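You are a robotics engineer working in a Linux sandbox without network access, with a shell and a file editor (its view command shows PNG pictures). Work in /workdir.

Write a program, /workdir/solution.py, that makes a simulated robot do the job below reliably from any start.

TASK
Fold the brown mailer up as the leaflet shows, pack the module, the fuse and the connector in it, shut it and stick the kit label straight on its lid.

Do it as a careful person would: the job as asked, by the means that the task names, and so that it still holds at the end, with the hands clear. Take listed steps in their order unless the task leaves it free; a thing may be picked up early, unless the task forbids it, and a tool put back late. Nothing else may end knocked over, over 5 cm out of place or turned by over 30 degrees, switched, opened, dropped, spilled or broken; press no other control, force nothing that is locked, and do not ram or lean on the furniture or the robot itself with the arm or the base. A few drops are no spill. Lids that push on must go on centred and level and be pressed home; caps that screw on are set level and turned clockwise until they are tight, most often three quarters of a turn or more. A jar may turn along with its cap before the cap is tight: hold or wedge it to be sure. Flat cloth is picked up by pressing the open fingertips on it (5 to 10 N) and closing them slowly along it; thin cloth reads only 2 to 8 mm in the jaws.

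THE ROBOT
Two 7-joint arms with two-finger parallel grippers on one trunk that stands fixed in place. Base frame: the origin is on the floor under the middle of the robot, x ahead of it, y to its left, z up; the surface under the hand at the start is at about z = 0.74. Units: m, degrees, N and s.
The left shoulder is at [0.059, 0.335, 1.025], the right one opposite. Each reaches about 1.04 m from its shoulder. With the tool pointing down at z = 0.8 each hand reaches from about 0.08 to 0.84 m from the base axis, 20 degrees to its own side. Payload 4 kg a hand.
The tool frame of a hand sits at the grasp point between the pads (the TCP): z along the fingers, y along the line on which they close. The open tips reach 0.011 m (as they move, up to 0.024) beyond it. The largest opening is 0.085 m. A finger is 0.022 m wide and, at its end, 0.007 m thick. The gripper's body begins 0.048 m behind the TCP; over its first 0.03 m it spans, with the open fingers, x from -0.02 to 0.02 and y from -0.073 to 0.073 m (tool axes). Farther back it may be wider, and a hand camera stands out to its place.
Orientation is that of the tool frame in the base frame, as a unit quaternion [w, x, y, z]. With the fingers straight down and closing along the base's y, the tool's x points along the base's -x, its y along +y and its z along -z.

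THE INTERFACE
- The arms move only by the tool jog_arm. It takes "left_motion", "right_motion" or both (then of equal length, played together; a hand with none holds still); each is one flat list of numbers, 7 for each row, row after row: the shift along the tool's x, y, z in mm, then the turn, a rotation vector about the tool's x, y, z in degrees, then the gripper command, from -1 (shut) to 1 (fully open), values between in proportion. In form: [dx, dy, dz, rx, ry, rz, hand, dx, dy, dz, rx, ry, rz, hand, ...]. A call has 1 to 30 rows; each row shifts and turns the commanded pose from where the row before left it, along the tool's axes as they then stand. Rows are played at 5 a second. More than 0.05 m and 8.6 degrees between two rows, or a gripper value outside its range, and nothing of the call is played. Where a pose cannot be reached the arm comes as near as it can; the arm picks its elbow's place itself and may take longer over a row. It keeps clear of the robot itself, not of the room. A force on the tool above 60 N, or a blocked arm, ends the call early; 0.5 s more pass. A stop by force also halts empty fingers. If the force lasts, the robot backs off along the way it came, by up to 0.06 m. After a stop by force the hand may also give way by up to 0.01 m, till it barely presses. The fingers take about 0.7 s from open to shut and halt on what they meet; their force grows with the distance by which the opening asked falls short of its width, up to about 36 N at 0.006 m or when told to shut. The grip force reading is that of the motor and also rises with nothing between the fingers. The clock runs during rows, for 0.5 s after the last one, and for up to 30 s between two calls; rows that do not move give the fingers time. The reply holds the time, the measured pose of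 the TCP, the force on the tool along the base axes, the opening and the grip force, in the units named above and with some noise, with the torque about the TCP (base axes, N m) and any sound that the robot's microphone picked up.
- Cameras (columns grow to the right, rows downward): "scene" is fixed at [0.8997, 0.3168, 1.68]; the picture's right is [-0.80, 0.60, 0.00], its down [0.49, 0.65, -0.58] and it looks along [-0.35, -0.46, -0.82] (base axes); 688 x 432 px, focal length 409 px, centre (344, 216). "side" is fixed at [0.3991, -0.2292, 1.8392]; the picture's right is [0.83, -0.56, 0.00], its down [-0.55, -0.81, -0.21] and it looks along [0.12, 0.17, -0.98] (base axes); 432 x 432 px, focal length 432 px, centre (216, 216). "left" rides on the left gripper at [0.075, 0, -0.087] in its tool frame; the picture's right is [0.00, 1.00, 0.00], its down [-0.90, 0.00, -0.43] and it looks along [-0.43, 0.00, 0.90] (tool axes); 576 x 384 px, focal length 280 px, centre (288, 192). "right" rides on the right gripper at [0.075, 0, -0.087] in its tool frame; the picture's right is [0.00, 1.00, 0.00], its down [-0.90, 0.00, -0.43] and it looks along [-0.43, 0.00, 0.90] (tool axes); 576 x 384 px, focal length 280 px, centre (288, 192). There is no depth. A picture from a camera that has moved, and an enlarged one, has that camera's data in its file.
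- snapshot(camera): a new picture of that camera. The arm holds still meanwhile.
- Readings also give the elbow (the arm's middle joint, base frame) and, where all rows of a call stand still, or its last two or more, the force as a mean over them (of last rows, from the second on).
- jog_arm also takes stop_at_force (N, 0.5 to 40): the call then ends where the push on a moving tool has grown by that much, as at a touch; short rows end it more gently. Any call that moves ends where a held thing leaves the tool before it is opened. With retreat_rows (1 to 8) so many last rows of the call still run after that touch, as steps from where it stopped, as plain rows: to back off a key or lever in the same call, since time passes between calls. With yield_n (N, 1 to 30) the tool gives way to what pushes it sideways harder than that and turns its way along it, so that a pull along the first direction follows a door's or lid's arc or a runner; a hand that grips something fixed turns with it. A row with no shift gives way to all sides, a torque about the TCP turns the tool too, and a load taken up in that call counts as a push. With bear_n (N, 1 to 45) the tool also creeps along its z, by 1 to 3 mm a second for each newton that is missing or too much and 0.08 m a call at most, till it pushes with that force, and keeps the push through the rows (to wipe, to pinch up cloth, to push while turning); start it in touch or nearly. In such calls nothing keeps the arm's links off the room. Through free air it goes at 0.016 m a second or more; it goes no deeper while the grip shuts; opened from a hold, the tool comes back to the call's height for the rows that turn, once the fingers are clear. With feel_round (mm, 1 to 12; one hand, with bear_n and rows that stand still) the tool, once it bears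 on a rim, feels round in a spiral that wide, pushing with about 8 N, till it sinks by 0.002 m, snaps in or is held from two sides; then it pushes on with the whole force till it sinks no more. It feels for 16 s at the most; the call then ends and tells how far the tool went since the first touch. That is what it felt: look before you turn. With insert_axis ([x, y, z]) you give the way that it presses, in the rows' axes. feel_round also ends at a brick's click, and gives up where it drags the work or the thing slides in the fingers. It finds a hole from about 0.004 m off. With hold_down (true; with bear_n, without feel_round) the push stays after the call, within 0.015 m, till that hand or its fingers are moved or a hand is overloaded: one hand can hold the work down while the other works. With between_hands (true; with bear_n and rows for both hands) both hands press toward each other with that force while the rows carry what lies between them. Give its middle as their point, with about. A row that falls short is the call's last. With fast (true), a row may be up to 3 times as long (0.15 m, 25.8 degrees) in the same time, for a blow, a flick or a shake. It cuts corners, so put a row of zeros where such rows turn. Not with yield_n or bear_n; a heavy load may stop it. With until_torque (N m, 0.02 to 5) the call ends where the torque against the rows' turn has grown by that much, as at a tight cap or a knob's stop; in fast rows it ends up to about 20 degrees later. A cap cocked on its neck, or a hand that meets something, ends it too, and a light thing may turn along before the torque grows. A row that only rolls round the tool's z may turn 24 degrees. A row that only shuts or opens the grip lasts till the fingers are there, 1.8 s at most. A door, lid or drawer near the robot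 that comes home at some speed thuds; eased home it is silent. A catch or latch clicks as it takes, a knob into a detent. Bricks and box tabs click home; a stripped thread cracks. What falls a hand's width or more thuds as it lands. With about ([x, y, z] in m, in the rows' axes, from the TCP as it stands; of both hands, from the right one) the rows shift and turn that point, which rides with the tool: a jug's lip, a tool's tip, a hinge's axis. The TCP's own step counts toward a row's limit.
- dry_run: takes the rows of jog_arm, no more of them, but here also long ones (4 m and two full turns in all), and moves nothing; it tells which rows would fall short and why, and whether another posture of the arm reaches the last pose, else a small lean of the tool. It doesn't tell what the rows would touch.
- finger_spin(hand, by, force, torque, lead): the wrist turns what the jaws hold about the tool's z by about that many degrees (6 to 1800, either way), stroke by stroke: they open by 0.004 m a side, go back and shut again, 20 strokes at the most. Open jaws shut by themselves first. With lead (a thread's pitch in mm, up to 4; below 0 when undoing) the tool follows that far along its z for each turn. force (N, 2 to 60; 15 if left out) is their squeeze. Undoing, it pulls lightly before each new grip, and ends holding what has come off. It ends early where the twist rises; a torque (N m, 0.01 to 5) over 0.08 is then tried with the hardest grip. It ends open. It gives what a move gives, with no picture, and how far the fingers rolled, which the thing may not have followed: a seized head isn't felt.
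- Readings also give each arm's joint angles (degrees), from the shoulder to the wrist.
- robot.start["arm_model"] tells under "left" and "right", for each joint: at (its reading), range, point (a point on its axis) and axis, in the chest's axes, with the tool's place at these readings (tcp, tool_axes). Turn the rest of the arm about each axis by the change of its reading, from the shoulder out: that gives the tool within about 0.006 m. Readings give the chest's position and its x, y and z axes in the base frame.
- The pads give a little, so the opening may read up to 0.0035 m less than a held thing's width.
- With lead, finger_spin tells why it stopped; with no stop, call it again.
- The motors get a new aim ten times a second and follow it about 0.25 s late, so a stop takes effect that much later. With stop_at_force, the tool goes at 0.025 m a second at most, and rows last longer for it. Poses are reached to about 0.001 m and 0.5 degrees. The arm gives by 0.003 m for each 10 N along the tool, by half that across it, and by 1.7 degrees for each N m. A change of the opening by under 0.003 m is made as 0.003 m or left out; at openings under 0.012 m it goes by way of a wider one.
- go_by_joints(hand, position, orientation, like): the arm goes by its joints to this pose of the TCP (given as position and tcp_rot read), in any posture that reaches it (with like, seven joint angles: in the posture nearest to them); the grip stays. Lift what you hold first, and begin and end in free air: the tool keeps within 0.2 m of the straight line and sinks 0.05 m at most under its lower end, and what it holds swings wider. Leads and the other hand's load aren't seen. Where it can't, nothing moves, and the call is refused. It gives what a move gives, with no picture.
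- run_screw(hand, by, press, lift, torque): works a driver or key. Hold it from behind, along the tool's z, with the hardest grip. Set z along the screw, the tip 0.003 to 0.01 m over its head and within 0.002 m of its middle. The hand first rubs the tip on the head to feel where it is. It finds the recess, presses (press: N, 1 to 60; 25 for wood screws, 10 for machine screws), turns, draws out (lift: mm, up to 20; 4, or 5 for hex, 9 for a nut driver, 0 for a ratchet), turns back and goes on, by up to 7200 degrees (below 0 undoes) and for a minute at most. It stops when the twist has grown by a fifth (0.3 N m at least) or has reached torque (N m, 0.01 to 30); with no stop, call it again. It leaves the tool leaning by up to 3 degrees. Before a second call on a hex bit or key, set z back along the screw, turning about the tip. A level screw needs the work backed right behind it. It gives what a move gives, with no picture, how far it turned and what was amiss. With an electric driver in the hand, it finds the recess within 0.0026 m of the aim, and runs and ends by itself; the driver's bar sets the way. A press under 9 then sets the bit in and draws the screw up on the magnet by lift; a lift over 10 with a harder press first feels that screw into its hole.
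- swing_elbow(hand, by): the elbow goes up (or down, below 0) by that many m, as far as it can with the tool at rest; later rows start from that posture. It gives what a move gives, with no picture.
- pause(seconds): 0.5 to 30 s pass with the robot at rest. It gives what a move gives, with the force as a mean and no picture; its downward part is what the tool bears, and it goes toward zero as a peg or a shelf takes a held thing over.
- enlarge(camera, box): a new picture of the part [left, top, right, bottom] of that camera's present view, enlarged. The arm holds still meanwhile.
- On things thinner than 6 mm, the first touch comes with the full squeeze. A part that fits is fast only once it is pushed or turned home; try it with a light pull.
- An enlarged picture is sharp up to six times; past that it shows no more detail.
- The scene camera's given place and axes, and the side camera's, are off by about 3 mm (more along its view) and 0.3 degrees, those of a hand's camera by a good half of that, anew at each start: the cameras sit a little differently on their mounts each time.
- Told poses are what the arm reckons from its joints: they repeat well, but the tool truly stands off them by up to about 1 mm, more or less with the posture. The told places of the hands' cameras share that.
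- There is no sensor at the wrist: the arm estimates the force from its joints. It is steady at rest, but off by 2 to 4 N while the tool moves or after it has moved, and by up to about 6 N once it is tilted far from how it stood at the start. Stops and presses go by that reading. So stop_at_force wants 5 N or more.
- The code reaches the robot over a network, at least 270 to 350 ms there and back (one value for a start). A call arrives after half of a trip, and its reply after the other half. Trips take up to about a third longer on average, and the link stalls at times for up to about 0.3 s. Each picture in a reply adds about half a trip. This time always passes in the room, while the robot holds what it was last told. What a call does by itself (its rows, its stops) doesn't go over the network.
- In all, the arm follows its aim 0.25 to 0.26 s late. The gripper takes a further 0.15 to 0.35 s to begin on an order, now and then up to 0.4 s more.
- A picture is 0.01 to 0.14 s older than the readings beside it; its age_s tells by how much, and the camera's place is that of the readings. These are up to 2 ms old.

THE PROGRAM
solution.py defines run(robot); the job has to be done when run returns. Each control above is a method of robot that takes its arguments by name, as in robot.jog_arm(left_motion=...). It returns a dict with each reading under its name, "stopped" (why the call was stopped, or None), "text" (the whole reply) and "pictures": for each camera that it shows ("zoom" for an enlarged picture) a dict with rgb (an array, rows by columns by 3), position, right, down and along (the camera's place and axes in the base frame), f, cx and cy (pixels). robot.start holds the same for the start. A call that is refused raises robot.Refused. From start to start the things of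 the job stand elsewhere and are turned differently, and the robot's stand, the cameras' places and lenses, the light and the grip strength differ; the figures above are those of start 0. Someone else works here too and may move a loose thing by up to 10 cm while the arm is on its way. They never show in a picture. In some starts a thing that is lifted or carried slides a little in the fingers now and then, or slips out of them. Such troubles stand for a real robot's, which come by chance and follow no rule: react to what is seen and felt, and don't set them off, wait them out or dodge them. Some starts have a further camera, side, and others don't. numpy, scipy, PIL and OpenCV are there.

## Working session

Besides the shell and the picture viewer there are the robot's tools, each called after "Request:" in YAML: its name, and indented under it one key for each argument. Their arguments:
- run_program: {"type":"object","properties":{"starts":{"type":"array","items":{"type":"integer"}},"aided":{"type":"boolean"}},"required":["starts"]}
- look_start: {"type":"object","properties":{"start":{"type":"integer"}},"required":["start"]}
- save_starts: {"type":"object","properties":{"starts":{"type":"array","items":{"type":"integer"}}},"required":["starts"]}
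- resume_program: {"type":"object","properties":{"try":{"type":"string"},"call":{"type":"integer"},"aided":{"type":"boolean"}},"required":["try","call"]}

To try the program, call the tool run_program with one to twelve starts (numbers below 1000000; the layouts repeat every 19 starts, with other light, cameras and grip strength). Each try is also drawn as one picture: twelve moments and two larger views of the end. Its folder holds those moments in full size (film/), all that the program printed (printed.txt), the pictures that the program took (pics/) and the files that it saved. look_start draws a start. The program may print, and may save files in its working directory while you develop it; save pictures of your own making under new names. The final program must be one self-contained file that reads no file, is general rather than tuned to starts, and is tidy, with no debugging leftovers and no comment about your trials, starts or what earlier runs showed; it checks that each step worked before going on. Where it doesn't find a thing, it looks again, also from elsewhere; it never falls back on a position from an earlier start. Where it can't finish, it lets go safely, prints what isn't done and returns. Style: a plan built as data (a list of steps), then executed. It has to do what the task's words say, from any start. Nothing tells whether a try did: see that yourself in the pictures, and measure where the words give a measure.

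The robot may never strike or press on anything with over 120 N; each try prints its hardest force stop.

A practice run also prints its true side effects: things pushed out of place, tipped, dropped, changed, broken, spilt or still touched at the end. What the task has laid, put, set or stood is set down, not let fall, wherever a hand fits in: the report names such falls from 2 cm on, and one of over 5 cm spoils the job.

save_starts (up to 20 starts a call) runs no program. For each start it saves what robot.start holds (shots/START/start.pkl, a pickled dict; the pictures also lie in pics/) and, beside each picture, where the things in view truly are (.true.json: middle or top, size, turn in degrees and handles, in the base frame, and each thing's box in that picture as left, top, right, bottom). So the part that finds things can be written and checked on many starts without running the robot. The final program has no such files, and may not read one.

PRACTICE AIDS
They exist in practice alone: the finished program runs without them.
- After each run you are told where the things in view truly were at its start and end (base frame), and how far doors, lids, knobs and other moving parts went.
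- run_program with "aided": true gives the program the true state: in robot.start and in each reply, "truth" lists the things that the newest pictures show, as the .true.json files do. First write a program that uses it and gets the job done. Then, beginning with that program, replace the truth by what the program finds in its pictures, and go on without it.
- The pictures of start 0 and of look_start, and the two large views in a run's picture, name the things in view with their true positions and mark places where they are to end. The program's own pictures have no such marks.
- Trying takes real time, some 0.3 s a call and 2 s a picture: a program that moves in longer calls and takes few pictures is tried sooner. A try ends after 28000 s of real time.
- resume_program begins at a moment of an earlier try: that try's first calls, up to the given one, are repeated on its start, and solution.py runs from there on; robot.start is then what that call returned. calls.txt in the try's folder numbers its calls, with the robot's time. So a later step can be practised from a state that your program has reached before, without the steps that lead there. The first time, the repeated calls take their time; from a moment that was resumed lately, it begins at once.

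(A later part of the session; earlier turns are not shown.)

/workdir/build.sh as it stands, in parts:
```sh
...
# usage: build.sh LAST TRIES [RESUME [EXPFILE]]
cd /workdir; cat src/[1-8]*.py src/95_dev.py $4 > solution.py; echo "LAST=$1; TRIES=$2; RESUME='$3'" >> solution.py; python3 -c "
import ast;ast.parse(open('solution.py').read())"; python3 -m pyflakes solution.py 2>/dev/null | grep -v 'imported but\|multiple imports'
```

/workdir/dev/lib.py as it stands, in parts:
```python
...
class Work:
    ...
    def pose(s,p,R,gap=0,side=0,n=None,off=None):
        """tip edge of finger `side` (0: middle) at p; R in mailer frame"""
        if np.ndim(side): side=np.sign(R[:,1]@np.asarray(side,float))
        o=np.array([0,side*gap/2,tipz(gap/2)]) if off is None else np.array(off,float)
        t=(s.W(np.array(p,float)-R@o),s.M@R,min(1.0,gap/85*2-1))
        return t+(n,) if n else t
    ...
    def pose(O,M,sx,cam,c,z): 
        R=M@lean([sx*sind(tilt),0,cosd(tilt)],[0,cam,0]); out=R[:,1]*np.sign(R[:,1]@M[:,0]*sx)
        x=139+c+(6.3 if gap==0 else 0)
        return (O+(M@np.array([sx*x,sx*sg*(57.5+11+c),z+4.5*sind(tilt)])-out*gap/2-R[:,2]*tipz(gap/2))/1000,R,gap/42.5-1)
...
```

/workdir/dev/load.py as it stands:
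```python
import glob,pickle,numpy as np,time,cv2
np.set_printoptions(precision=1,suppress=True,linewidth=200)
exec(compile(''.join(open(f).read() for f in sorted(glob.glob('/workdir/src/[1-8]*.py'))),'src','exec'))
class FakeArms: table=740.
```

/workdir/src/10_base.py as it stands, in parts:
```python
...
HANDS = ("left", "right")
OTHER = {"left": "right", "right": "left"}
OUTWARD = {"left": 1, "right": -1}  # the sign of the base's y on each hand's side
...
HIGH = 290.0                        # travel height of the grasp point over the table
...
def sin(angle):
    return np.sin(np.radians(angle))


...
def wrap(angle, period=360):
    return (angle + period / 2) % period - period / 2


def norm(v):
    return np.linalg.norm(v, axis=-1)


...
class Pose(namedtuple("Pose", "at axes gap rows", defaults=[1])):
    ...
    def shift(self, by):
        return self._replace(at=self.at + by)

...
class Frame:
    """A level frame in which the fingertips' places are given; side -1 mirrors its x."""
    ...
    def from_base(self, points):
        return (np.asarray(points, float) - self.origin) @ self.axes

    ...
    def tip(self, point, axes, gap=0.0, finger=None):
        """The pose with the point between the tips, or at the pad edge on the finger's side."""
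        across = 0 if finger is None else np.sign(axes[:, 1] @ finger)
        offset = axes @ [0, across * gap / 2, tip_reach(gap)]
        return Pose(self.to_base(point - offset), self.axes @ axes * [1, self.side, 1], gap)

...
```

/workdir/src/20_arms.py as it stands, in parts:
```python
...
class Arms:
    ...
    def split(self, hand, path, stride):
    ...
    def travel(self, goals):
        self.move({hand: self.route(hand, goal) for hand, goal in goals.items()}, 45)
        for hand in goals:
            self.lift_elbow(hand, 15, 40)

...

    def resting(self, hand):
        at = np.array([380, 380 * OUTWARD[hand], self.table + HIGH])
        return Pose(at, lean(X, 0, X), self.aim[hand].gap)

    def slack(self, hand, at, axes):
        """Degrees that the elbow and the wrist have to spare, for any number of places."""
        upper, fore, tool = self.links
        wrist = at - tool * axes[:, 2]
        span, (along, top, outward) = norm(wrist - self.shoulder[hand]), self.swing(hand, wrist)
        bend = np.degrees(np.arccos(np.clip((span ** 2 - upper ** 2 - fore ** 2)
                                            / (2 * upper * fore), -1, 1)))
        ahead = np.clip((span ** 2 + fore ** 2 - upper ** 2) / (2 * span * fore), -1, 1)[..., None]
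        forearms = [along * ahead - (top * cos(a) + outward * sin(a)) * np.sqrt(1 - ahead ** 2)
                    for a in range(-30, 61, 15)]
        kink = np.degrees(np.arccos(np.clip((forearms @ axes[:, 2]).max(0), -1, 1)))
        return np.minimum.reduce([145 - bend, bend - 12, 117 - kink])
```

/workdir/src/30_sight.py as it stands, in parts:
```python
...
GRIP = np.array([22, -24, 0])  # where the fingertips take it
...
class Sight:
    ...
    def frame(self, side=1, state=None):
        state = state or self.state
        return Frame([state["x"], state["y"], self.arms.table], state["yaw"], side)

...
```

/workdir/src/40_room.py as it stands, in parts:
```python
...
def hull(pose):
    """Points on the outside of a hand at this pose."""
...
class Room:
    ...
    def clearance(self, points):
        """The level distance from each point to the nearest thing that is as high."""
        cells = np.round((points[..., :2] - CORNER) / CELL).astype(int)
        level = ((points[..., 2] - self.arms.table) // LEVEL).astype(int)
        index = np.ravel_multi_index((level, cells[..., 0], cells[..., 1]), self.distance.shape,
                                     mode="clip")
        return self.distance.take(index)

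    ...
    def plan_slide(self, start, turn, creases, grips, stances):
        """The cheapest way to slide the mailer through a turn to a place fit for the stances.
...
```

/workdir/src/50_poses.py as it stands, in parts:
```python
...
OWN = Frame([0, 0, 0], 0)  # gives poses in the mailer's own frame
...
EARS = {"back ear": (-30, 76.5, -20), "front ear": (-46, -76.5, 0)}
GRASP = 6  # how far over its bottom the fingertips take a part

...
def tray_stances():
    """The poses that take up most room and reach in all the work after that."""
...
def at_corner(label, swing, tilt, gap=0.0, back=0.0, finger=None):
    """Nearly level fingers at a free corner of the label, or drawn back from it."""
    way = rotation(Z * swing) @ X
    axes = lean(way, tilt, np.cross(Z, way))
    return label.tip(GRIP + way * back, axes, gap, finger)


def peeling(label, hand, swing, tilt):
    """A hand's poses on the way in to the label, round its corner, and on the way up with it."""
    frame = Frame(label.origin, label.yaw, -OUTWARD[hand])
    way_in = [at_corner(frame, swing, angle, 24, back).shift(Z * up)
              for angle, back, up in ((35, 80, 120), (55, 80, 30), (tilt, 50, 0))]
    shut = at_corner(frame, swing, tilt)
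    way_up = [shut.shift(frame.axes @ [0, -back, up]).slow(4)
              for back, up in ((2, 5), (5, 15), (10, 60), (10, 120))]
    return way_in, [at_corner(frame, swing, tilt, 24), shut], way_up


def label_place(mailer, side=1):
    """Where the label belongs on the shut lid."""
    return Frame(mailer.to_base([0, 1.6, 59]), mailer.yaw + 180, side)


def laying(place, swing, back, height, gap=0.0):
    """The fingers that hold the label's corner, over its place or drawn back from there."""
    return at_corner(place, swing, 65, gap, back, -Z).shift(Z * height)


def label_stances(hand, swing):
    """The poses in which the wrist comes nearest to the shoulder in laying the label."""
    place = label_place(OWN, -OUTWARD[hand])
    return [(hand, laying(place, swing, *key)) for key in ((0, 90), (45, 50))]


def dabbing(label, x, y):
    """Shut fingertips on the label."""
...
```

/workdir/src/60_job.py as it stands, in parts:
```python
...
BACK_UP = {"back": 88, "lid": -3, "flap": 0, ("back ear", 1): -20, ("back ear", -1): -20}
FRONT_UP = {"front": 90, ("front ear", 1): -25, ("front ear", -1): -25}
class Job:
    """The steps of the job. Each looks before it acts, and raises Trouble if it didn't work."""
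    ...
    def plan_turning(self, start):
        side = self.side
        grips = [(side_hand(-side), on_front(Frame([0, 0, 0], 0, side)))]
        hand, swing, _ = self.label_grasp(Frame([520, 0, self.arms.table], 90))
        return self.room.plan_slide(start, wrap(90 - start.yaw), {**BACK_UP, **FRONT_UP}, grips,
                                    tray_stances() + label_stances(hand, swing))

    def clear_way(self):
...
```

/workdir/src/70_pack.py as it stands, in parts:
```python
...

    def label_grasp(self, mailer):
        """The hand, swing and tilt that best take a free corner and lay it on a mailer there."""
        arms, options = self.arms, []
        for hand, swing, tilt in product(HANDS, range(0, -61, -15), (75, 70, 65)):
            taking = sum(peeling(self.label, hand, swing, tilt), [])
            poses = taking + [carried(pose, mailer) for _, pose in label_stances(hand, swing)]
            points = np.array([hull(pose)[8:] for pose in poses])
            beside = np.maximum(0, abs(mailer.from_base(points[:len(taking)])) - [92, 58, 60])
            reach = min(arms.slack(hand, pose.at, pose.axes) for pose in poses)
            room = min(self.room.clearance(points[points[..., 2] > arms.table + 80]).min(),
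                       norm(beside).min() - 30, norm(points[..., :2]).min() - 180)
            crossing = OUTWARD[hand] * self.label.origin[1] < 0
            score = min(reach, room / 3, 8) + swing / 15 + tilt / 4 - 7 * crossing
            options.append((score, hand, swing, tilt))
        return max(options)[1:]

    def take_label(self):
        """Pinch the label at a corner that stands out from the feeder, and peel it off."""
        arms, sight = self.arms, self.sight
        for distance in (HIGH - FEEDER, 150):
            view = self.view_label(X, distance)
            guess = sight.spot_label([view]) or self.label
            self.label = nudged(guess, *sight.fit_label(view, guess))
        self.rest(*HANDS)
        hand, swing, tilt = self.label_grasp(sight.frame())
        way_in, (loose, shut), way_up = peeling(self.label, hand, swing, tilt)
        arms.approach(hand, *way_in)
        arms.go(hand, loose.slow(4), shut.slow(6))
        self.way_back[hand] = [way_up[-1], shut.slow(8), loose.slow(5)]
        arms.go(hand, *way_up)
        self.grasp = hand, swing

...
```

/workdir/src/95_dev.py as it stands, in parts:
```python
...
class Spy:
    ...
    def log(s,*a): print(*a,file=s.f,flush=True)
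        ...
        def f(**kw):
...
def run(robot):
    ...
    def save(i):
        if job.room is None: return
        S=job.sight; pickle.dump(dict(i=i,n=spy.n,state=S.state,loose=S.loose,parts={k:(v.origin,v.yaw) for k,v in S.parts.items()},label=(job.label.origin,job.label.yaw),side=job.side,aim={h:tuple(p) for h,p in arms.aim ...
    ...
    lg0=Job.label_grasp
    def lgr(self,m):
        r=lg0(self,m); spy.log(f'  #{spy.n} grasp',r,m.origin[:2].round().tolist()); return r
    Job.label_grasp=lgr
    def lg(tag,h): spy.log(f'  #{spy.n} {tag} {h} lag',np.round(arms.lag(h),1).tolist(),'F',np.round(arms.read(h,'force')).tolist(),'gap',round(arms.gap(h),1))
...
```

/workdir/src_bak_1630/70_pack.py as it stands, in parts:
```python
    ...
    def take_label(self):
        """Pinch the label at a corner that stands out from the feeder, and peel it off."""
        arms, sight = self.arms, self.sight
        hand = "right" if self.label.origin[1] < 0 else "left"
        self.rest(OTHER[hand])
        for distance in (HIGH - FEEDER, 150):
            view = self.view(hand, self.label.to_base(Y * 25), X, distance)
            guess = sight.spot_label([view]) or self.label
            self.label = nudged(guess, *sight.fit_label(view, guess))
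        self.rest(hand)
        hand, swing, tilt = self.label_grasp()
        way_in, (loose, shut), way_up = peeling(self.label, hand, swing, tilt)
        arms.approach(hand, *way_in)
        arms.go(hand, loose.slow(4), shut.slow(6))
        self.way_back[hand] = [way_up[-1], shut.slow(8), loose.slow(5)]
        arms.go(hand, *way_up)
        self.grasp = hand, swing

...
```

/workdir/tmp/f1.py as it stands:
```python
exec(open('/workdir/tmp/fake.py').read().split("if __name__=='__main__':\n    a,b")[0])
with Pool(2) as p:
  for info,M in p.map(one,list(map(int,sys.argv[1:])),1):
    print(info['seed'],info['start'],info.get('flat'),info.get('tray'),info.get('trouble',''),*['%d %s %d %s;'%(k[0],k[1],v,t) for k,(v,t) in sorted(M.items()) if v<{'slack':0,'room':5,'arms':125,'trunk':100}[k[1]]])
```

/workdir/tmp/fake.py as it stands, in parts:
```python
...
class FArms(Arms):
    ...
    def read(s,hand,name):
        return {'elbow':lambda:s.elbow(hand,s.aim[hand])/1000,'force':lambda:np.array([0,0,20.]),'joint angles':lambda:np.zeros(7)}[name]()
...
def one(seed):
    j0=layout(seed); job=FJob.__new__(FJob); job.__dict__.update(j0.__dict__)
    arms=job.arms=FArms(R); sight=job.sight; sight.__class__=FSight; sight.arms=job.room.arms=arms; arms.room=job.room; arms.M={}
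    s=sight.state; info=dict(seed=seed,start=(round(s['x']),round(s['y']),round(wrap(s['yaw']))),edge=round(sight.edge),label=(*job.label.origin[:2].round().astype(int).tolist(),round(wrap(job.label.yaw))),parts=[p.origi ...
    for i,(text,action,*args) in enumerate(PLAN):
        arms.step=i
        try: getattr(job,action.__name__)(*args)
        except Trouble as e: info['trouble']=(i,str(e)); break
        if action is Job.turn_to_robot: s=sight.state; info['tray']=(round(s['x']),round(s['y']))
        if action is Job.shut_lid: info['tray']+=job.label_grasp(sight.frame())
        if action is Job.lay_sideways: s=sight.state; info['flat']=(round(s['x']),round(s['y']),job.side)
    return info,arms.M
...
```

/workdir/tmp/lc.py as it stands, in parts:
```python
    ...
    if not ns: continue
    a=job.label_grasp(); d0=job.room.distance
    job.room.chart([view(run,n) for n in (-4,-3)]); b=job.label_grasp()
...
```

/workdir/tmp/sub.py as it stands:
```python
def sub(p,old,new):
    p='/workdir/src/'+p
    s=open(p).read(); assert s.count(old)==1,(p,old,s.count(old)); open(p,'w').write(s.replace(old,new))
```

```bash
cd /workdir && cat > tmp/lk.py <<'E'
exec(open('/workdir/tmp/lg.py').read().split("if __name__")[0])
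arms=Job(R).arms; rng=np.random.default_rng(0)
REAL=[(350,-60,(494,1)),(200,40,(406,0)),(350,-100,(461,-29)),(400,-60,(502,3)),(300,40,(378,60)),(200,0,(389,20)),(250,100,(420,20)),(200,100,(399,30)),(250,40,(399,0)),(250,-50,(441,-33)),(350,-100,(443,-46)),(350,0,(507,20)),(200,40,(403,0)),(300,40,(486,10)),(350,0,(503,10)),(200,0,(402,0)),(200,100,(414,20)),(350,-60,(489,-6)),(400,-60,(505,1))]
rows=[]
for n in range(500):
    edge,yc,tray=REAL[n%19]; l=Frame([edge+rng.uniform(70,335),yc+rng.uniform(-430,-275),815],rng.uniform(-131,-49)); m=Frame([*tray,740],90); o={}
    for hand,swing,(tilt,lt) in product(HANDS,range(15,-61,-15),((75,65),(65,65),(65,55),(55,45))):
        taking=sum(peeling(l,hand,swing,tilt),[]); place=label_place(m,-OUTWARD[hand])
        poses=taking[:5]+taking[-1:]+[at_corner(place,swing,lt,0,b,-Z).shift(Z*h) for b,h in((0,90),(45,50))]
        pts=np.array([hull(p)[8:] for p in poses]); beside=np.maximum(0,abs(m.from_base(pts[:6]))-[92,58,60])
        o[hand,swing,tilt,lt]=min(min(arms.slack(hand,p.at,p.axes) for p in poses),(norm(beside).min()-30)/3,(norm(pts[...,:2]).min()-180)/3)
    rows.append((l,tray,o))
def share(f,lim=1): return np.mean([max(v for k,v in o.items() if f(*k))<lim for _,_,o in rows]).round(3)
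print('right only',share(lambda h,s,t,l:h=='right' and s<=0 and l==65))
print('both',share(lambda h,s,t,l:s<=0 and l==65), 'to -45',share(lambda h,s,t,l:-45<=s<=0 and l==65),'to -30',share(lambda h,s,t,l:-30<=s<=0 and l==65))
print('both +15',share(lambda h,s,t,l:l==65))
print('both 55',share(lambda h,s,t,l:s<=0 and l>=55),'right 55',share(lambda h,s,t,l:h=='right' and s<=0 and l>=55))
print('both 45',share(lambda h,s,t,l:s<=0),'right 45',share(lambda h,s,t,l:h=='right' and s<=0),'all',share(lambda *k:1))
for l,tray,o in rows:
    b=max((v,k) for k,v in o.items() if k[1]<=0 and k[3]==65)
    if b[0]<1: print(l.origin[:2].round(),round(l.yaw),tray,round(b[0]),b[1],'|',*[(round(v),k) for v,k in [max((v,k) for k,v in o.items() if k[1]<=0 and k[3]==q) for q in (55,45)]])
E
python3 tmp/lk.py
```

```text
right only 0.178
both 0.048 to -45 0.048 to -30 0.048
both +15 0.02
both 55 0.044 right 55 0.154
both 45 0.032 right 45 0.094 all 0.014
[ 399. -264.] -129 (420, 20) -3 ('left', 0, 65, 65) | (-3, ('left', 0, 65, 55)) (-2, ('left', 0, 55, 45))
[ 483. -331.] -49 (399, 0) -2 ('left', 0, 65, 65) | (-2, ('right', -15, 65, 55)) (2, ('right', -15, 55, 45))
[ 667. -512.] -71 (443, -46) -12 ('right', -30, 75, 65) | (-12, ('right', -30, 65, 55)) (-11, ('right', -45, 55, 45))
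[ 288. -260.] -126 (406, 0) -10 ('left', 0, 75, 65) | (-10, ('left', 0, 65, 55)) (-5, ('left', 0, 55, 45))
[ 398. -251.] -124 (403, 0) -5 ('right', 0, 75, 65) | (-5, ('right', 0, 65, 55)) (-5, ('left', 0, 55, 45))
[ 474. -360.] -51 (399, 0) 1 ('left', 0, 65, 65) | (1, ('left', 0, 65, 55)) (2, ('right', -15, 55, 45))
[ 683. -489.] -63 (461, -29) -12 ('right', -30, 75, 65) | (-12, ('right', -30, 65, 55)) (-7, ('right', -45, 55, 45))
[ 273. -255.] -116 (414, 20) 0 ('left', -15, 65, 65) | (1, ('left', -15, 65, 55)) (4, ('left', -15, 55, 45))
[ 460. -355.] -49 (389, 20) -4 ('left', -15, 65, 65) | (-3, ('right', -15, 65, 55)) (1, ('right', -15, 55, 45))
[ 301. -286.] -130 (403, 0) -2 ('left', 0, 65, 65) | (-2, ('left', 0, 65, 55)) (0, ('left', 0, 55, 45))
[ 343. -245.] -129 (406, 0) -10 ('left', 0, 75, 65) | (-10, ('left', 0, 65, 55)) (-5, ('left', 0, 55, 45))
[ 277. -227.] -113 (414, 20) 0 ('left', -15, 65, 65) | (1, ('left', -15, 65, 55)) (4, ('left', -15, 55, 45))
[ 323. -186.] -115 (399, 30) -10 ('left', 0, 75, 65) | (-10, ('left', 0, 65, 55)) (-5, ('left', 0, 55, 45))
[ 661. -467.] -64 (443, -46) 0 ('left', -15, 75, 65) | (0, ('left', -15, 65, 55)) (0, ('left', -15, 55, 45))
[ 318. -270.] -130 (403, 0) -6 ('left', 0, 75, 65) | (-7, ('left', 0, 65, 55)) (-4, ('left', 0, 55, 45))
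[ 644. -489.] -76 (489, -6) -2 ('right', -30, 75, 65) | (1, ('right', -30, 65, 55)) (7, ('right', -30, 55, 45))
[ 387. -228.] -130 (399, 30) -5 ('left', 0, 65, 65) | (-5, ('left', 0, 65, 55)) (-3, ('left', 0, 55, 45))
[ 290. -288.] -119 (402, 0) 0 ('right', 0, 75, 65) | (-2, ('right', 0, 65, 55)) (-3, ('left', -15, 55, 45))
[ 671. -482.] -69 (461, -29) -12 ('right', -30, 75, 65) | (-12, ('right', -30, 65, 55)) (-7, ('right', -45, 55, 45))
[ 660. -488.] -81 (489, -6) -2 ('right', -30, 75, 65) | (1, ('right', -30, 65, 55)) (7, ('right', -30, 55, 45))
[ 433. -185.] -126 (414, 20) -9 ('left', 0, 65, 65) | (-9, ('left', 0, 65, 55)) (-4, ('left', 0, 55, 45))
[ 687. -452.] -60 (505, 1) -10 ('right', -45, 65, 65) | (-5, ('right', -45, 65, 55)) (3, ('right', -45, 55, 45))
[ 424. -204.] -120 (414, 20) -3 ('right', 0, 65, 65) | (-3, ('right', 0, 65, 55)) (-2, ('right', 0, 55, 45))
[ 452. -237.] -123 (403, 0) 1 ('right', 0, 65, 65) | (1, ('right', 0, 65, 55)) (2, ('right', 0, 55, 45))
```

```bash
cd /workdir && python3 - <<'E'
import json,glob
for f in glob.glob('shots/0/pics/*.true.json')[:4]:
    d=json.load(open(f))
    for t in (d if isinstance(d,list) else d.get('things',[])):
        if 'label' in t['name']: print(t)
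    break
E
ls runs/088_start57/pics/*.png | tail -4
```

```text
{'name': 'kit label', 'centre': [0.488, -0.445, 0.815], 'size': [0.09, 0.07, 0.0], 'yaw': -123.0, 'tilt': 0, 'foot_top_z': [0.815, 0.816], 'box': [288, 346, 320, 388]}
{'name': 'label feeder', 'centre': [0.528, -0.47, 0.777], 'size': [0.12, 0.118, 0.075], 'yaw': -123.0, 'tilt': 0, 'foot_top_z': [0.74, 0.815], 'box': [298, 336, 352, 395]}
runs/088_start57/pics/513_right.png
runs/088_start57/pics/515_right.png
runs/088_start57/pics/523_left.png
runs/088_start57/pics/539_left.png
```

```bash
cd /workdir && python3 -c "
from PIL import Image
a=Image.open('runs/088_start57/pics/515_right.png'); b=Image.open('runs/088_start57/pics/513_right.png')
im=Image.new('RGB',(1152*2//2*2,768)); im.paste(a.resize((1152,768)),(0,0)); im.paste(b.resize((1152,768)),(1152,0)); im.resize((1536,512)).save('tmp/a.png')"
```

```text
(no output)
```

View /workdir/tmp/a.png

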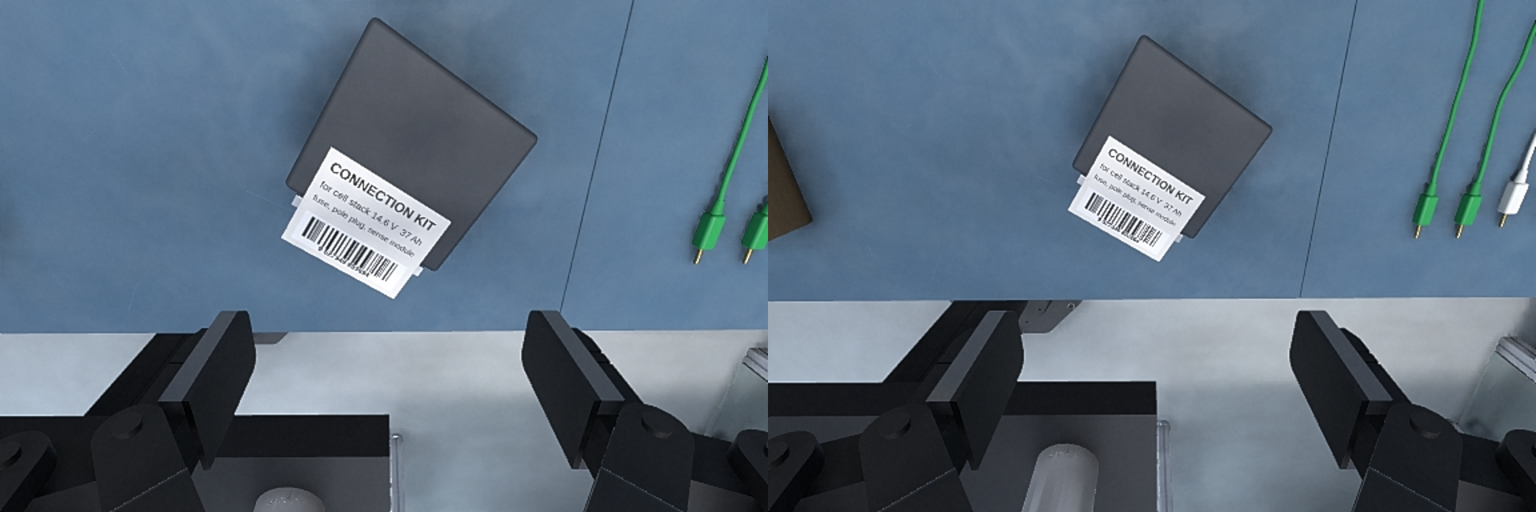

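```bash
cd /workdir && python3 - <<'E'
exec(open('tmp/sub.py').read())
sub('60_job.py','''        hand, swing, _ = self.label_grasp(Frame([520, 0, self.arms.table], 90))
        return self.room.plan_slide(start, wrap(90 - start.yaw), {**BACK_UP, **FRONT_UP}, grips,
                                    tray_stances() + label_stances(hand, swing))
''','''        return self.room.plan_slide(start, wrap(90 - start.yaw), {**BACK_UP, **FRONT_UP}, grips,
                                    tray_stances())
''')
sub('50_poses.py','''def label_stances(hand, swing):
    """The poses in which the wrist comes nearest to the shoulder in laying the label."""
    place = label_place(OWN, -OUTWARD[hand])
    return [(hand, laying(place, swing, *key)) for key in ((0, 90), (45, 50))]


''','')
sub('50_poses.py','''    return label.tip(GRIP + way * back, axes, gap, finger)
''','''    off_feeder = -Y * 30 * max(0, sin(swing))
    return label.tip(GRIP + off_feeder + way * back, axes, gap, finger)
''')
sub('50_poses.py','''GRASP = 6 ''','''SWINGS = {0: 0, -15: 1, -30: 2, 15: 3}  # the hand's swings in taking the label, and their costs
GRASP = 6 ''')
sub('20_arms.py','''    def resting(self, hand):
        at = np.array([380, 380 * OUTWARD[hand], self.table + HIGH])
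''','''    def resting(self, hand, aside=380):
        at = np.array([380, aside * OUTWARD[hand], self.table + HIGH])
''')
s=open('src/70_pack.py').read(); i=s.index('    def label_grasp('); j=s.index('    def take_label(')
s=s[:i]+'''    def crosses(self, hand):
        return OUTWARD[hand] * self.label.origin[1] < 0

    def label_grasp(self):
        """The hand, swing and tilt that best suit both a free corner of the label and the lid."""
        arms, mailer, options = self.arms, self.sight.frame(), []
        for hand, swing, tilt in product(HANDS, SWINGS, (75, 70, 65)):
            taking = sum(peeling(self.label, hand, swing, tilt), [])
            place = label_place(mailer, -OUTWARD[hand])
            poses = taking + [laying(place, swing, 0, 90), laying(place, swing, 45, 50)]
            points = np.array([hull(pose)[8:] for pose in poses])
            beside = np.maximum(0, abs(mailer.from_base(points[:len(taking)])) - [92, 58, 60])
            reach = min(arms.slack(hand, pose.at, pose.axes) for pose in poses)
            room = min(self.room.clearance(points[points[..., 2] > arms.table + 80]).min(),
                       norm(beside).min() - 20, norm(points[..., :2]).min() - 180)
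            spare = min(reach, room / 3, 8)
            score = spare + 3 * min(0, spare - 2) + tilt / 4 - SWINGS[swing]
            options.append((score - 7 * self.crosses(hand), hand, swing, tilt))
        return max(options)[1:]

'''+s[j:]
open('src/70_pack.py','w').write(s)
sub('70_pack.py','''        hand, swing, tilt = self.label_grasp(sight.frame())
''','''        hand, swing, tilt = self.label_grasp()
        if self.crosses(hand):
            arms.travel({OTHER[hand]: arms.resting(OTHER[hand], 640)})
''')
s=open('src/95_dev.py').read()
s=s.replace("""    def lgr(self,m):
        r=lg0(self,m); spy.log(f'  #{spy.n} grasp',r,m.origin[:2].round().tolist()); return r""","""    def lgr(self):
        r=globals().get('GRASP_AS') or lg0(self); spy.log(f'  #{spy.n} grasp',r); return r""")
open('src/95_dev.py','w').write(s)
s=open('tmp/fake.py').read()
s=s.replace("job.label_grasp(sight.frame())","job.label_grasp()")
open('tmp/fake.py','w').write(s)
E
python3 tmp/f1.py 0 1 2 3 4 5 6 7 8 9 10 11 12 13 14 15 16 17 18 64 65 93 133 164 178 187
```

```text
0 (514, -129, -67) (574, -9, 1) (494, 1, 'right', 0, 75) 
1 (356, -33, -63) (416, -3, -1) (446, 87, 'right', 0, 75) 
2 (501, -209, -83) (551, -59, -1) (461, -29, 'right', 0, 75) 
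3 (532, -97, -99) (582, 13, 1) (502, 3, 'right', 0, 75) 
4 (448, 55, -71) (518, 55, -1) (378, 105, 'right', 0, 75)  17 slack -1 r:approach<fold_wing;
5 (289, 2, -88) (419, -8, -1) (389, 52, 'right', 0, 75) 
6 (419, 85, -116) (459, -15, -1) (399, 15, 'left', 0, 65) 
7 (469, 28, 61) (409, 18, -1) (399, 68, 'right', 0, 75) 
8 (389, 10, -60) (459, 0, -1) (399, 0, 'left', 0, 65) 
9 (461, -43, 141) (461, 37, 1) (461, -23, 'right', -15, 75) 
10 (593, -166, 120) (543, 34, 1) (443, -46, 'right', 0, 75) 
11 (647, -23, 68) (577, 7, -1) (507, 47, 'right', 0, 75) 
12 (343, 21, -81) (403, -39, -1) (443, 21, 'right', 0, 75) 
13 (526, 26, -45) (516, 6, -1) (506, 46, 'right', 0, 75) 
14 (533, 72, -111) (563, 2, -1) (513, 42, 'right', 0, 75) 
15 (462, -96, 67) (422, -6, -1) (422, 34, 'right', 0, 75) 
16 (354, 113, -108) (424, -7, -1) (454, 83, 'right', 15, 75) 
17 (599, -126, 107) (579, -36, 1) (489, -6, 'right', 0, 75) 
18 (615, 11, 139) (575, -9, 1) (495, 1, 'left', 0, 75) 
64 (334, -112, -88) (454, -12, 1) (434, -12, 'left', 0, 75) 
65 (686, -131, 92) (566, 9, 1) (496, -1, 'left', 0, 75) 
93 (537, -107, -85) (577, 3, 1) (497, 3, 'left', 0, 75)  20 slack -31 l:approach<take_label<lay_label;
133 (374, -70, -89) (454, 20, 1) (464, -30, 'left', 0, 75) 
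164 (632, -205, 75) (542, -65, -1) (462, -45, 'right', -30, 65)  20 slack -107 r:approach<take_label<lay_label;
178 (599, -142, 50) (539, -62, -1) (459, -52, 'left', 0, 75)  20 slack -40 l:approach<take_label<lay_label;
187 (650, -183, 74) (540, -63, -1) (460, -53, 'right', -30, 75)  20 slack -48 r:approach<take_label<lay_label;
```

```bash
cd /workdir && python3 - <<'E'
exec(open('tmp/sub.py').read())
sub('50_poses.py','((35, 80, 120), (55, 80, 30), (tilt, 50, 0))','((35, 70, 120), (55, 60, 30), (tilt, 40, 0))')
sub('20_arms.py','''        return np.minimum.reduce([145 - bend, bend - 12, 117 - kink])''','''        short = np.maximum(0, span - upper - fore) / 4
        return np.minimum.reduce([145 - bend, bend - 12 - short, 117 - kink])''')
E
python3 tmp/f1.py 6 8 9 16 18 64 65 93 133 164 178 187; for r in runs/088_start*; do echo -n "$(( ${r##*start} % 19 )):"; awk '/^== 6/{exit} {l=$0; if (match($0,/\([0-9-]+,[0-9-]+,[0-9-]+\)/)) m=substr($0,RSTART,RLENGTH)} END{print m}' $r/log.txt; done | sort -n | tr '\n' ' '; ./build.sh 21 4
```

```text
6 (419, 85, -116) (459, -15, -1) (399, 15, 'left', 0, 65) 
8 (389, 10, -60) (459, 0, -1) (399, 0, 'left', 0, 65) 
9 (461, -43, 141) (461, 37, 1) (461, -23, 'right', -15, 75) 
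16 (354, 113, -108) (424, -7, -1) (454, 83, 'right', 15, 75) 
18 (615, 11, 139) (575, -9, 1) (495, 1, 'left', -15, 70) 
64 (334, -112, -88) (454, -12, 1) (434, -12, 'left', 0, 75) 
65 (686, -131, 92) (566, 9, 1) (496, -1, 'left', 0, 75) 
93 (537, -107, -85) (577, 3, 1) (497, 3, 'left', 0, 75)  20 slack -40 l:approach<take_label<lay_label;
133 (374, -70, -89) (454, 20, 1) (464, -30, 'right', -15, 65) 
164 (632, -205, 75) (542, -65, -1) (462, -45, 'left', 0, 75)  20 slack -73 l:approach<take_label<lay_label;
178 (599, -142, 50) (539, -62, -1) (459, -52, 'left', 0, 75)  20 slack -68 l:approach<take_label<lay_label;
187 (650, -183, 74) (540, -63, -1) (460, -53, 'right', -30, 65)  20 slack -27 r:approach<take_label<lay_label;
0:(487,-8,90) 3:(494,-2,89) 5:(384,43,451) 6:(407,35,450) 9:(453,-21,90) 12:(453,-34,451) 13:(514,46,450) 14:(526,43,450) 15:(420,31,90) 16:(459,36,450) 17:(495,3,90) 18:(502,4,90) 
```

Request:
run_program:
  starts: [63,65,73,94,77,78,61,64,67,68]
  aided: true

```text
start 63: the program ran to its end; ended at 1310 s after 482 calls; force stops 0; side effects: none; picture: runs/097_start63/film.png
truly, at the start (base frame, m): brown mailer middle [0.419, 0.086, 0.741], turned -116.0 degrees; module middle [0.575, 0.404, 0.749], turned -169.0 degrees; brown mailer inside top [0.422, 0.084, 0.743], turned -116.0 degrees; fuse middle [0.515, 0.331, 0.75], turned -153.0 degrees; connector middle [0.632, 0.279, 0.751], turned -178.0 degrees; kit label middle [0.522, -0.324, 0.815], turned -66.0 degrees; brown mailer left inner wall middle [0.5, 0.251, 0.741], turned to 0.0 degrees (shut 90.0, open 0.0); brown mailer left wall top middle [0.486, 0.223, 0.741], turned to 0.0 degrees (shut 90.0, open 0.0); brown mailer right back ear middle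 [0.445, -0.052, 0.741], turned to 0.0 degrees (shut 90.0, open 0.0); brown mailer right lid wing middle [0.528, -0.08, 0.741], turned to 0.0 degrees (shut 90.0, open 0.0); brown mailer left outer wall middle [0.472, 0.194, 0.741], turned to -0.0 degrees (shut 90.0, open 0.0); brown mailer left front ear middle [0.393, 0.224, 0.741], turned to -0.0 degrees (shut 90.0, open 0.0); brown mailer right outer wall middle [0.366, -0.022, 0.741], turned to -0.0 degrees (shut 90.0, open 0.0); brown mailer right wall top middle [0.352, -0.051, 0.741], turned to 0.0 degrees (shut 90.0, open 0.0); brown mailer right inner wall middle [0.338, -0.079, 0.741], turned to 0.0 degrees (shut 90.0, open 0.0); brown mailer back wall middle [0.496, 0.048, 0.741], turned to -0.0 degrees (shut 90.0, open 0.0)
truly, at the end (base frame, m): brown mailer middle [0.419, 0.03, 0.741], turned 89.0 degrees; module middle [0.417, 0.028, 0.752], turned 179.0 degrees; brown mailer inside top [0.415, 0.03, 0.743], turned 89.0 degrees; fuse middle [0.414, -0.024, 0.753], turned 180.0 degrees; connector middle [0.417, 0.083, 0.754], turned 179.0 degrees; kit label middle [0.418, 0.026, 0.799], turned -91.0 degrees; label feeder middle [0.566, -0.304, 0.777], turned -66.0 degrees; brown mailer right wall top middle [0.42, 0.117, 0.799], turned to 93.0 degrees (shut 90.0, open 0.0); green plug middle [0.356, -0.588, 0.746], turned -90.0 degrees; brown mailer right outer wall middle [0.42, 0.121, 0.771], turned to 89.5 degrees (shut 90.0, open 0.0); brown mailer right back ear middle [0.389, 0.118, 0.769], turned to 89.5 degrees (shut 90.0, open 0.0); brown mailer right inner wall middle [0.42, 0.114, 0.771], turned to 86.3 degrees (shut 90.0, open 0.0); brown mailer right lid wing middle [0.42, 0.108, 0.776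], turned to 93.2 degrees (shut 90.0, open 0.0); brown mailer right front ear middle [0.452, 0.117, 0.769], turned to 89.5 degrees (shut 90.0, open 0.0); green plug middle [0.356, -0.632, 0.746], turned -90.0 degrees; green lead middle [0.499, -0.61, 0.743]
truly, parts that move: brown mailer left inner wall turns from 90 (shut) to 0 (open) degrees: 0 at the start, 0 to 100.3 on the way, 87.1 at the end; brown mailer left wall top turns from 90 (shut) to 0 (open) degrees: 0 at the start, 0 to 97.9 on the way, 92.2 at the end; brown mailer right back ear turns from 90 (shut) to 0 (open) degrees: 0 at the start, -39.2 to 154.1 on the way, 89.5 at the end; brown mailer right lid wing turns from 90 (shut) to 0 (open) degrees: 0 at the start, -6.2 to 156.9 on the way, 93.2 at the end; brown mailer left outer wall turns from 90 (shut) to 0 (open) degrees: -0 at the start, -0 to 90.5 on the way, 89.5 at the end; brown mailer left front ear turns from 90 (shut) to 0 (open) degrees: -0 at the start, -57.8 to 152.2 on the way, 89.5 at the end; brown mailer right outer wall turns from 90 (shut) to 0 (open) degrees: -0 at the start, -0 to 90.5 on the way, 89.5 at the end; brown mailer right wall top turns from 90 (shut) to 0 (open) degrees: 0 at the start, 0 to 99.2 on the way, 93 at the end

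start 65: the program ran to its end; ended at 1423 s after 538 calls; force stops 0; side effects: none; picture: runs/097_start65/film.png
truly, at the start (base frame, m): brown mailer middle [0.388, 0.01, 0.741], turned -60.0 degrees; module middle [0.631, 0.289, 0.749], turned -137.0 degrees; brown mailer inside top [0.391, 0.012, 0.743], turned -60.0 degrees; fuse middle [0.388, 0.283, 0.75], turned -173.0 degrees; connector middle [0.536, 0.254, 0.751], turned 180.0 degrees; kit label middle [0.518, -0.344, 0.815], turned -63.0 degrees; brown mailer right inner wall middle [0.479, -0.15, 0.741], turned to 0.0 degrees (shut 90.0, open 0.0); brown mailer right wall top middle [0.463, -0.122, 0.741], turned to 0.0 degrees (shut 90.0, open 0.0); brown mailer right back ear middle [0.517, -0.046, 0.741], turned to 0.0 degrees (shut 90.0, open 0.0); brown mailer right outer wall middle [0.447, -0.094, 0.741], turned to -0.0 degrees (shut 90.0, open 0.0); brown mailer right lid wing middle [0.586, 0.007, 0.741], turned to 0.0 degrees (shut 90.0, open 0.0); label feeder middle [0.561, -0.321, 0.777], turned -63.0 degrees; brown mailer right front ear middle [0.37, -0.129, 0.741], turned to -0.0 degrees (shut 90.0, open 0.0); brown mailer back wall middle [0.462, 0.053, 0.741], turned to -0.0 degrees (shut 90.0, open 0.0); leaflet middle [0.794, -0.029, 0.873], turned -97.0 degrees; brown mailer lid middle [0.535, 0.094, 0.741], turned to -0.0 degrees (shut 90.0, open 0.0)
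truly, at the end (base frame, m): brown mailer middle [0.412, 0.001, 0.741], turned 91.0 degrees; module middle [0.41, -0.002, 0.752], turned 0.0 degrees; brown mailer inside top [0.408, 0.001, 0.743], turned 91.0 degrees; fuse middle [0.409, -0.054, 0.753], turned -179.0 degrees; connector middle [0.41, 0.053, 0.754], turned 177.0 degrees; kit label middle [0.411, 0.0, 0.799], turned -89.0 degrees; label feeder middle [0.561, -0.321, 0.777], turned -63.0 degrees; brown mailer right wall top middle [0.411, 0.088, 0.799], turned to 92.5 degrees (shut 90.0, open 0.0); brown mailer left wall top middle [0.413, -0.087, 0.799], turned to 92.5 degrees (shut 90.0, open 0.0); green plug middle [0.356, -0.638, 0.746], turned -90.0 degrees; brown mailer right outer wall middle [0.411, 0.092, 0.771], turned to 89.5 degrees (shut 90.0, open 0.0); brown mailer left outer wall middle [0.413, -0.09, 0.771], turned to 89.5 degrees (shut 90.0, open 0.0); brown mailer right back ear middle [0.38, 0.088, 0.769], turned to 89.5 degrees (shut 90.0, open 0.0); brown mailer left back ear middle [0.382, -0.087, 0.769], turned to 89.5 degrees (shut 90.0, open 0.0); brown mailer right inner wall middle [0.411, 0.085, 0.771], turned to 86.8 degrees (shut 90.0, open 0.0); brown mailer right lid wing middle [0.41, 0.079, 0.776], turned to 92.7 degrees (shut 90.0, open 0.0)
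truly, parts that move: brown mailer right inner wall turns from 90 (shut) to 0 (open) degrees: 0 at the start, 0 to 108.2 on the way, 86.8 at the end; brown mailer right wall top turns from 90 (shut) to 0 (open) degrees: 0 at the start, 0 to 98.3 on the way, 92.5 at the end; brown mailer right back ear turns from 90 (shut) to 0 (open) degrees: 0 at the start, -38 to 152.9 on the way, 89.5 at the end; brown mailer right outer wall turns from 90 (shut) to 0 (open) degrees: -0 at the start, -0 to 90.6 on the way, 89.5 at the end; brown mailer right lid wing turns from 90 (shut) to 0 (open) degrees: 0 at the start, -5.9 to 156.1 on the way, 92.7 at the end; brown mailer right front ear turns from 90 (shut) to 0 (open) degrees: -0 at the start, -57.7 to 155.5 on the way, 89.5 at the end; brown mailer back wall turns from 90 (shut) to 0 (open) degrees: -0 at the start, -0 to 149.2 on the way, 91.1 at the end; brown mailer lid turns from 90 (shut) to 0 (open) degrees: -0 at the start, -20.3 to 91.4 on the way, 91.3 at the end
2 trouble: the connector isn't in the fingers
13 trouble: the module isn't in the fingers
13 trouble: the module isn't in the fingers

start 73: the program ran to its end; ended at 1312 s after 491 calls; force stops 0; side effects: none; picture: runs/097_start73/film.png
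truly, at the start (base frame, m): brown mailer middle [0.354, 0.113, 0.741], turned -107.0 degrees; module middle [0.381, 0.503, 0.749], turned 46.0 degrees; brown mailer inside top [0.358, 0.112, 0.743], turned -107.0 degrees; fuse middle [0.305, 0.359, 0.75], turned 29.0 degrees; connector middle [0.51, 0.33, 0.751], turned 156.0 degrees; kit label middle [0.28, -0.229, 0.815], turned -113.0 degrees; brown mailer right back ear middle [0.401, -0.019, 0.741], turned to 0.0 degrees (shut 90.0, open 0.0); brown mailer right outer wall middle [0.318, -0.001, 0.741], turned to -0.0 degrees (shut 90.0, open 0.0); brown mailer right wall top middle [0.308, -0.032, 0.741], turned to 0.0 degrees (shut 90.0, open 0.0); brown mailer back wall middle [0.436, 0.088, 0.741], turned to -0.0 degrees (shut 90.0, open 0.0); brown mailer right inner wall middle [0.299, -0.062, 0.741], turned to 0.0 degrees (shut 90.0, open 0.0); brown mailer right lid wing middle [0.486, -0.034, 0.741], turned to 0.0 degrees (shut 90.0, open 0.0); brown mailer right front ear middle [0.24, 0.032, 0.741], turned to -0.0 degrees (shut 90.0, open 0.0); brown mailer lid middle [0.516, 0.063, 0.741], turned to -0.0 degrees (shut 90.0, open 0.0); brown mailer front wall middle [0.273, 0.139, 0.741], turned to 0.0 degrees (shut 90.0, open 0.0); brown mailer left back ear middle [0.468, 0.195, 0.741], turned to 0.0 degrees (shut 90.0, open 0.0)
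truly, at the end (base frame, m): brown mailer middle [0.47, 0.097, 0.741], turned 92.0 degrees; module middle [0.468, 0.096, 0.752], turned 2.0 degrees; brown mailer inside top [0.466, 0.097, 0.743], turned 92.0 degrees; fuse middle [0.469, 0.044, 0.753], turned 3.0 degrees; connector middle [0.466, 0.15, 0.754], turned -180.0 degrees; kit label middle [0.466, 0.101, 0.799], turned -89.0 degrees; label feeder middle [0.324, -0.248, 0.777], turned -113.0 degrees; brown mailer right wall top middle [0.468, 0.185, 0.799], turned to 92.4 degrees (shut 90.0, open 0.0); brown mailer right back ear middle [0.437, 0.184, 0.769], turned to 89.5 degrees (shut 90.0, open 0.0); brown mailer right outer wall middle [0.468, 0.188, 0.771], turned to 89.5 degrees (shut 90.0, open 0.0); brown mailer right lid wing middle [0.468, 0.176, 0.776], turned to 90.1 degrees (shut 90.0, open 0.0); brown mailer right inner wall middle [0.468, 0.181, 0.771], turned to 86.9 degrees (shut 90.0, open 0.0); brown mailer right front ear middle [0.5, 0.186, 0.769], turned to 89.5 degrees (shut 90.0, open 0.0); green plug middle [0.306, -0.588, 0.746], turned -90.0 degrees; green lead middle [0.449, -0.61, 0.743]; brown mailer lid middle [0.47, 0.097, 0.797], turned to 91.3 degrees (shut 90.0, open 0.0)
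truly, parts that move: brown mailer right back ear turns from 90 (shut) to 0 (open) degrees: 0 at the start, -31.4 to 150.3 on the way, 89.5 at the end; brown mailer right outer wall turns from 90 (shut) to 0 (open) degrees: -0 at the start, -0 to 90.5 on the way, 89.5 at the end; brown mailer right wall top turns from 90 (shut) to 0 (open) degrees: 0 at the start, 0 to 97.3 on the way, 92.4 at the end; brown mailer back wall turns from 90 (shut) to 0 (open) degrees: -0 at the start, -0 to 147.7 on the way, 91.2 at the end; brown mailer right inner wall turns from 90 (shut) to 0 (open) degrees: 0 at the start, 0 to 108.8 on the way, 86.9 at the end; brown mailer right lid wing turns from 90 (shut) to 0 (open) degrees: 0 at the start, -6.5 to 152 on the way, 90.1 at the end; brown mailer right front ear turns from 90 (shut) to 0 (open) degrees: -0 at the start, -63.8 to 155.7 on the way, 89.5 at the end; brown mailer lid turns from 90 (shut) to 0 (open) degrees: -0 at the start, -18 to 91.4 on the way, 91.3 at the end

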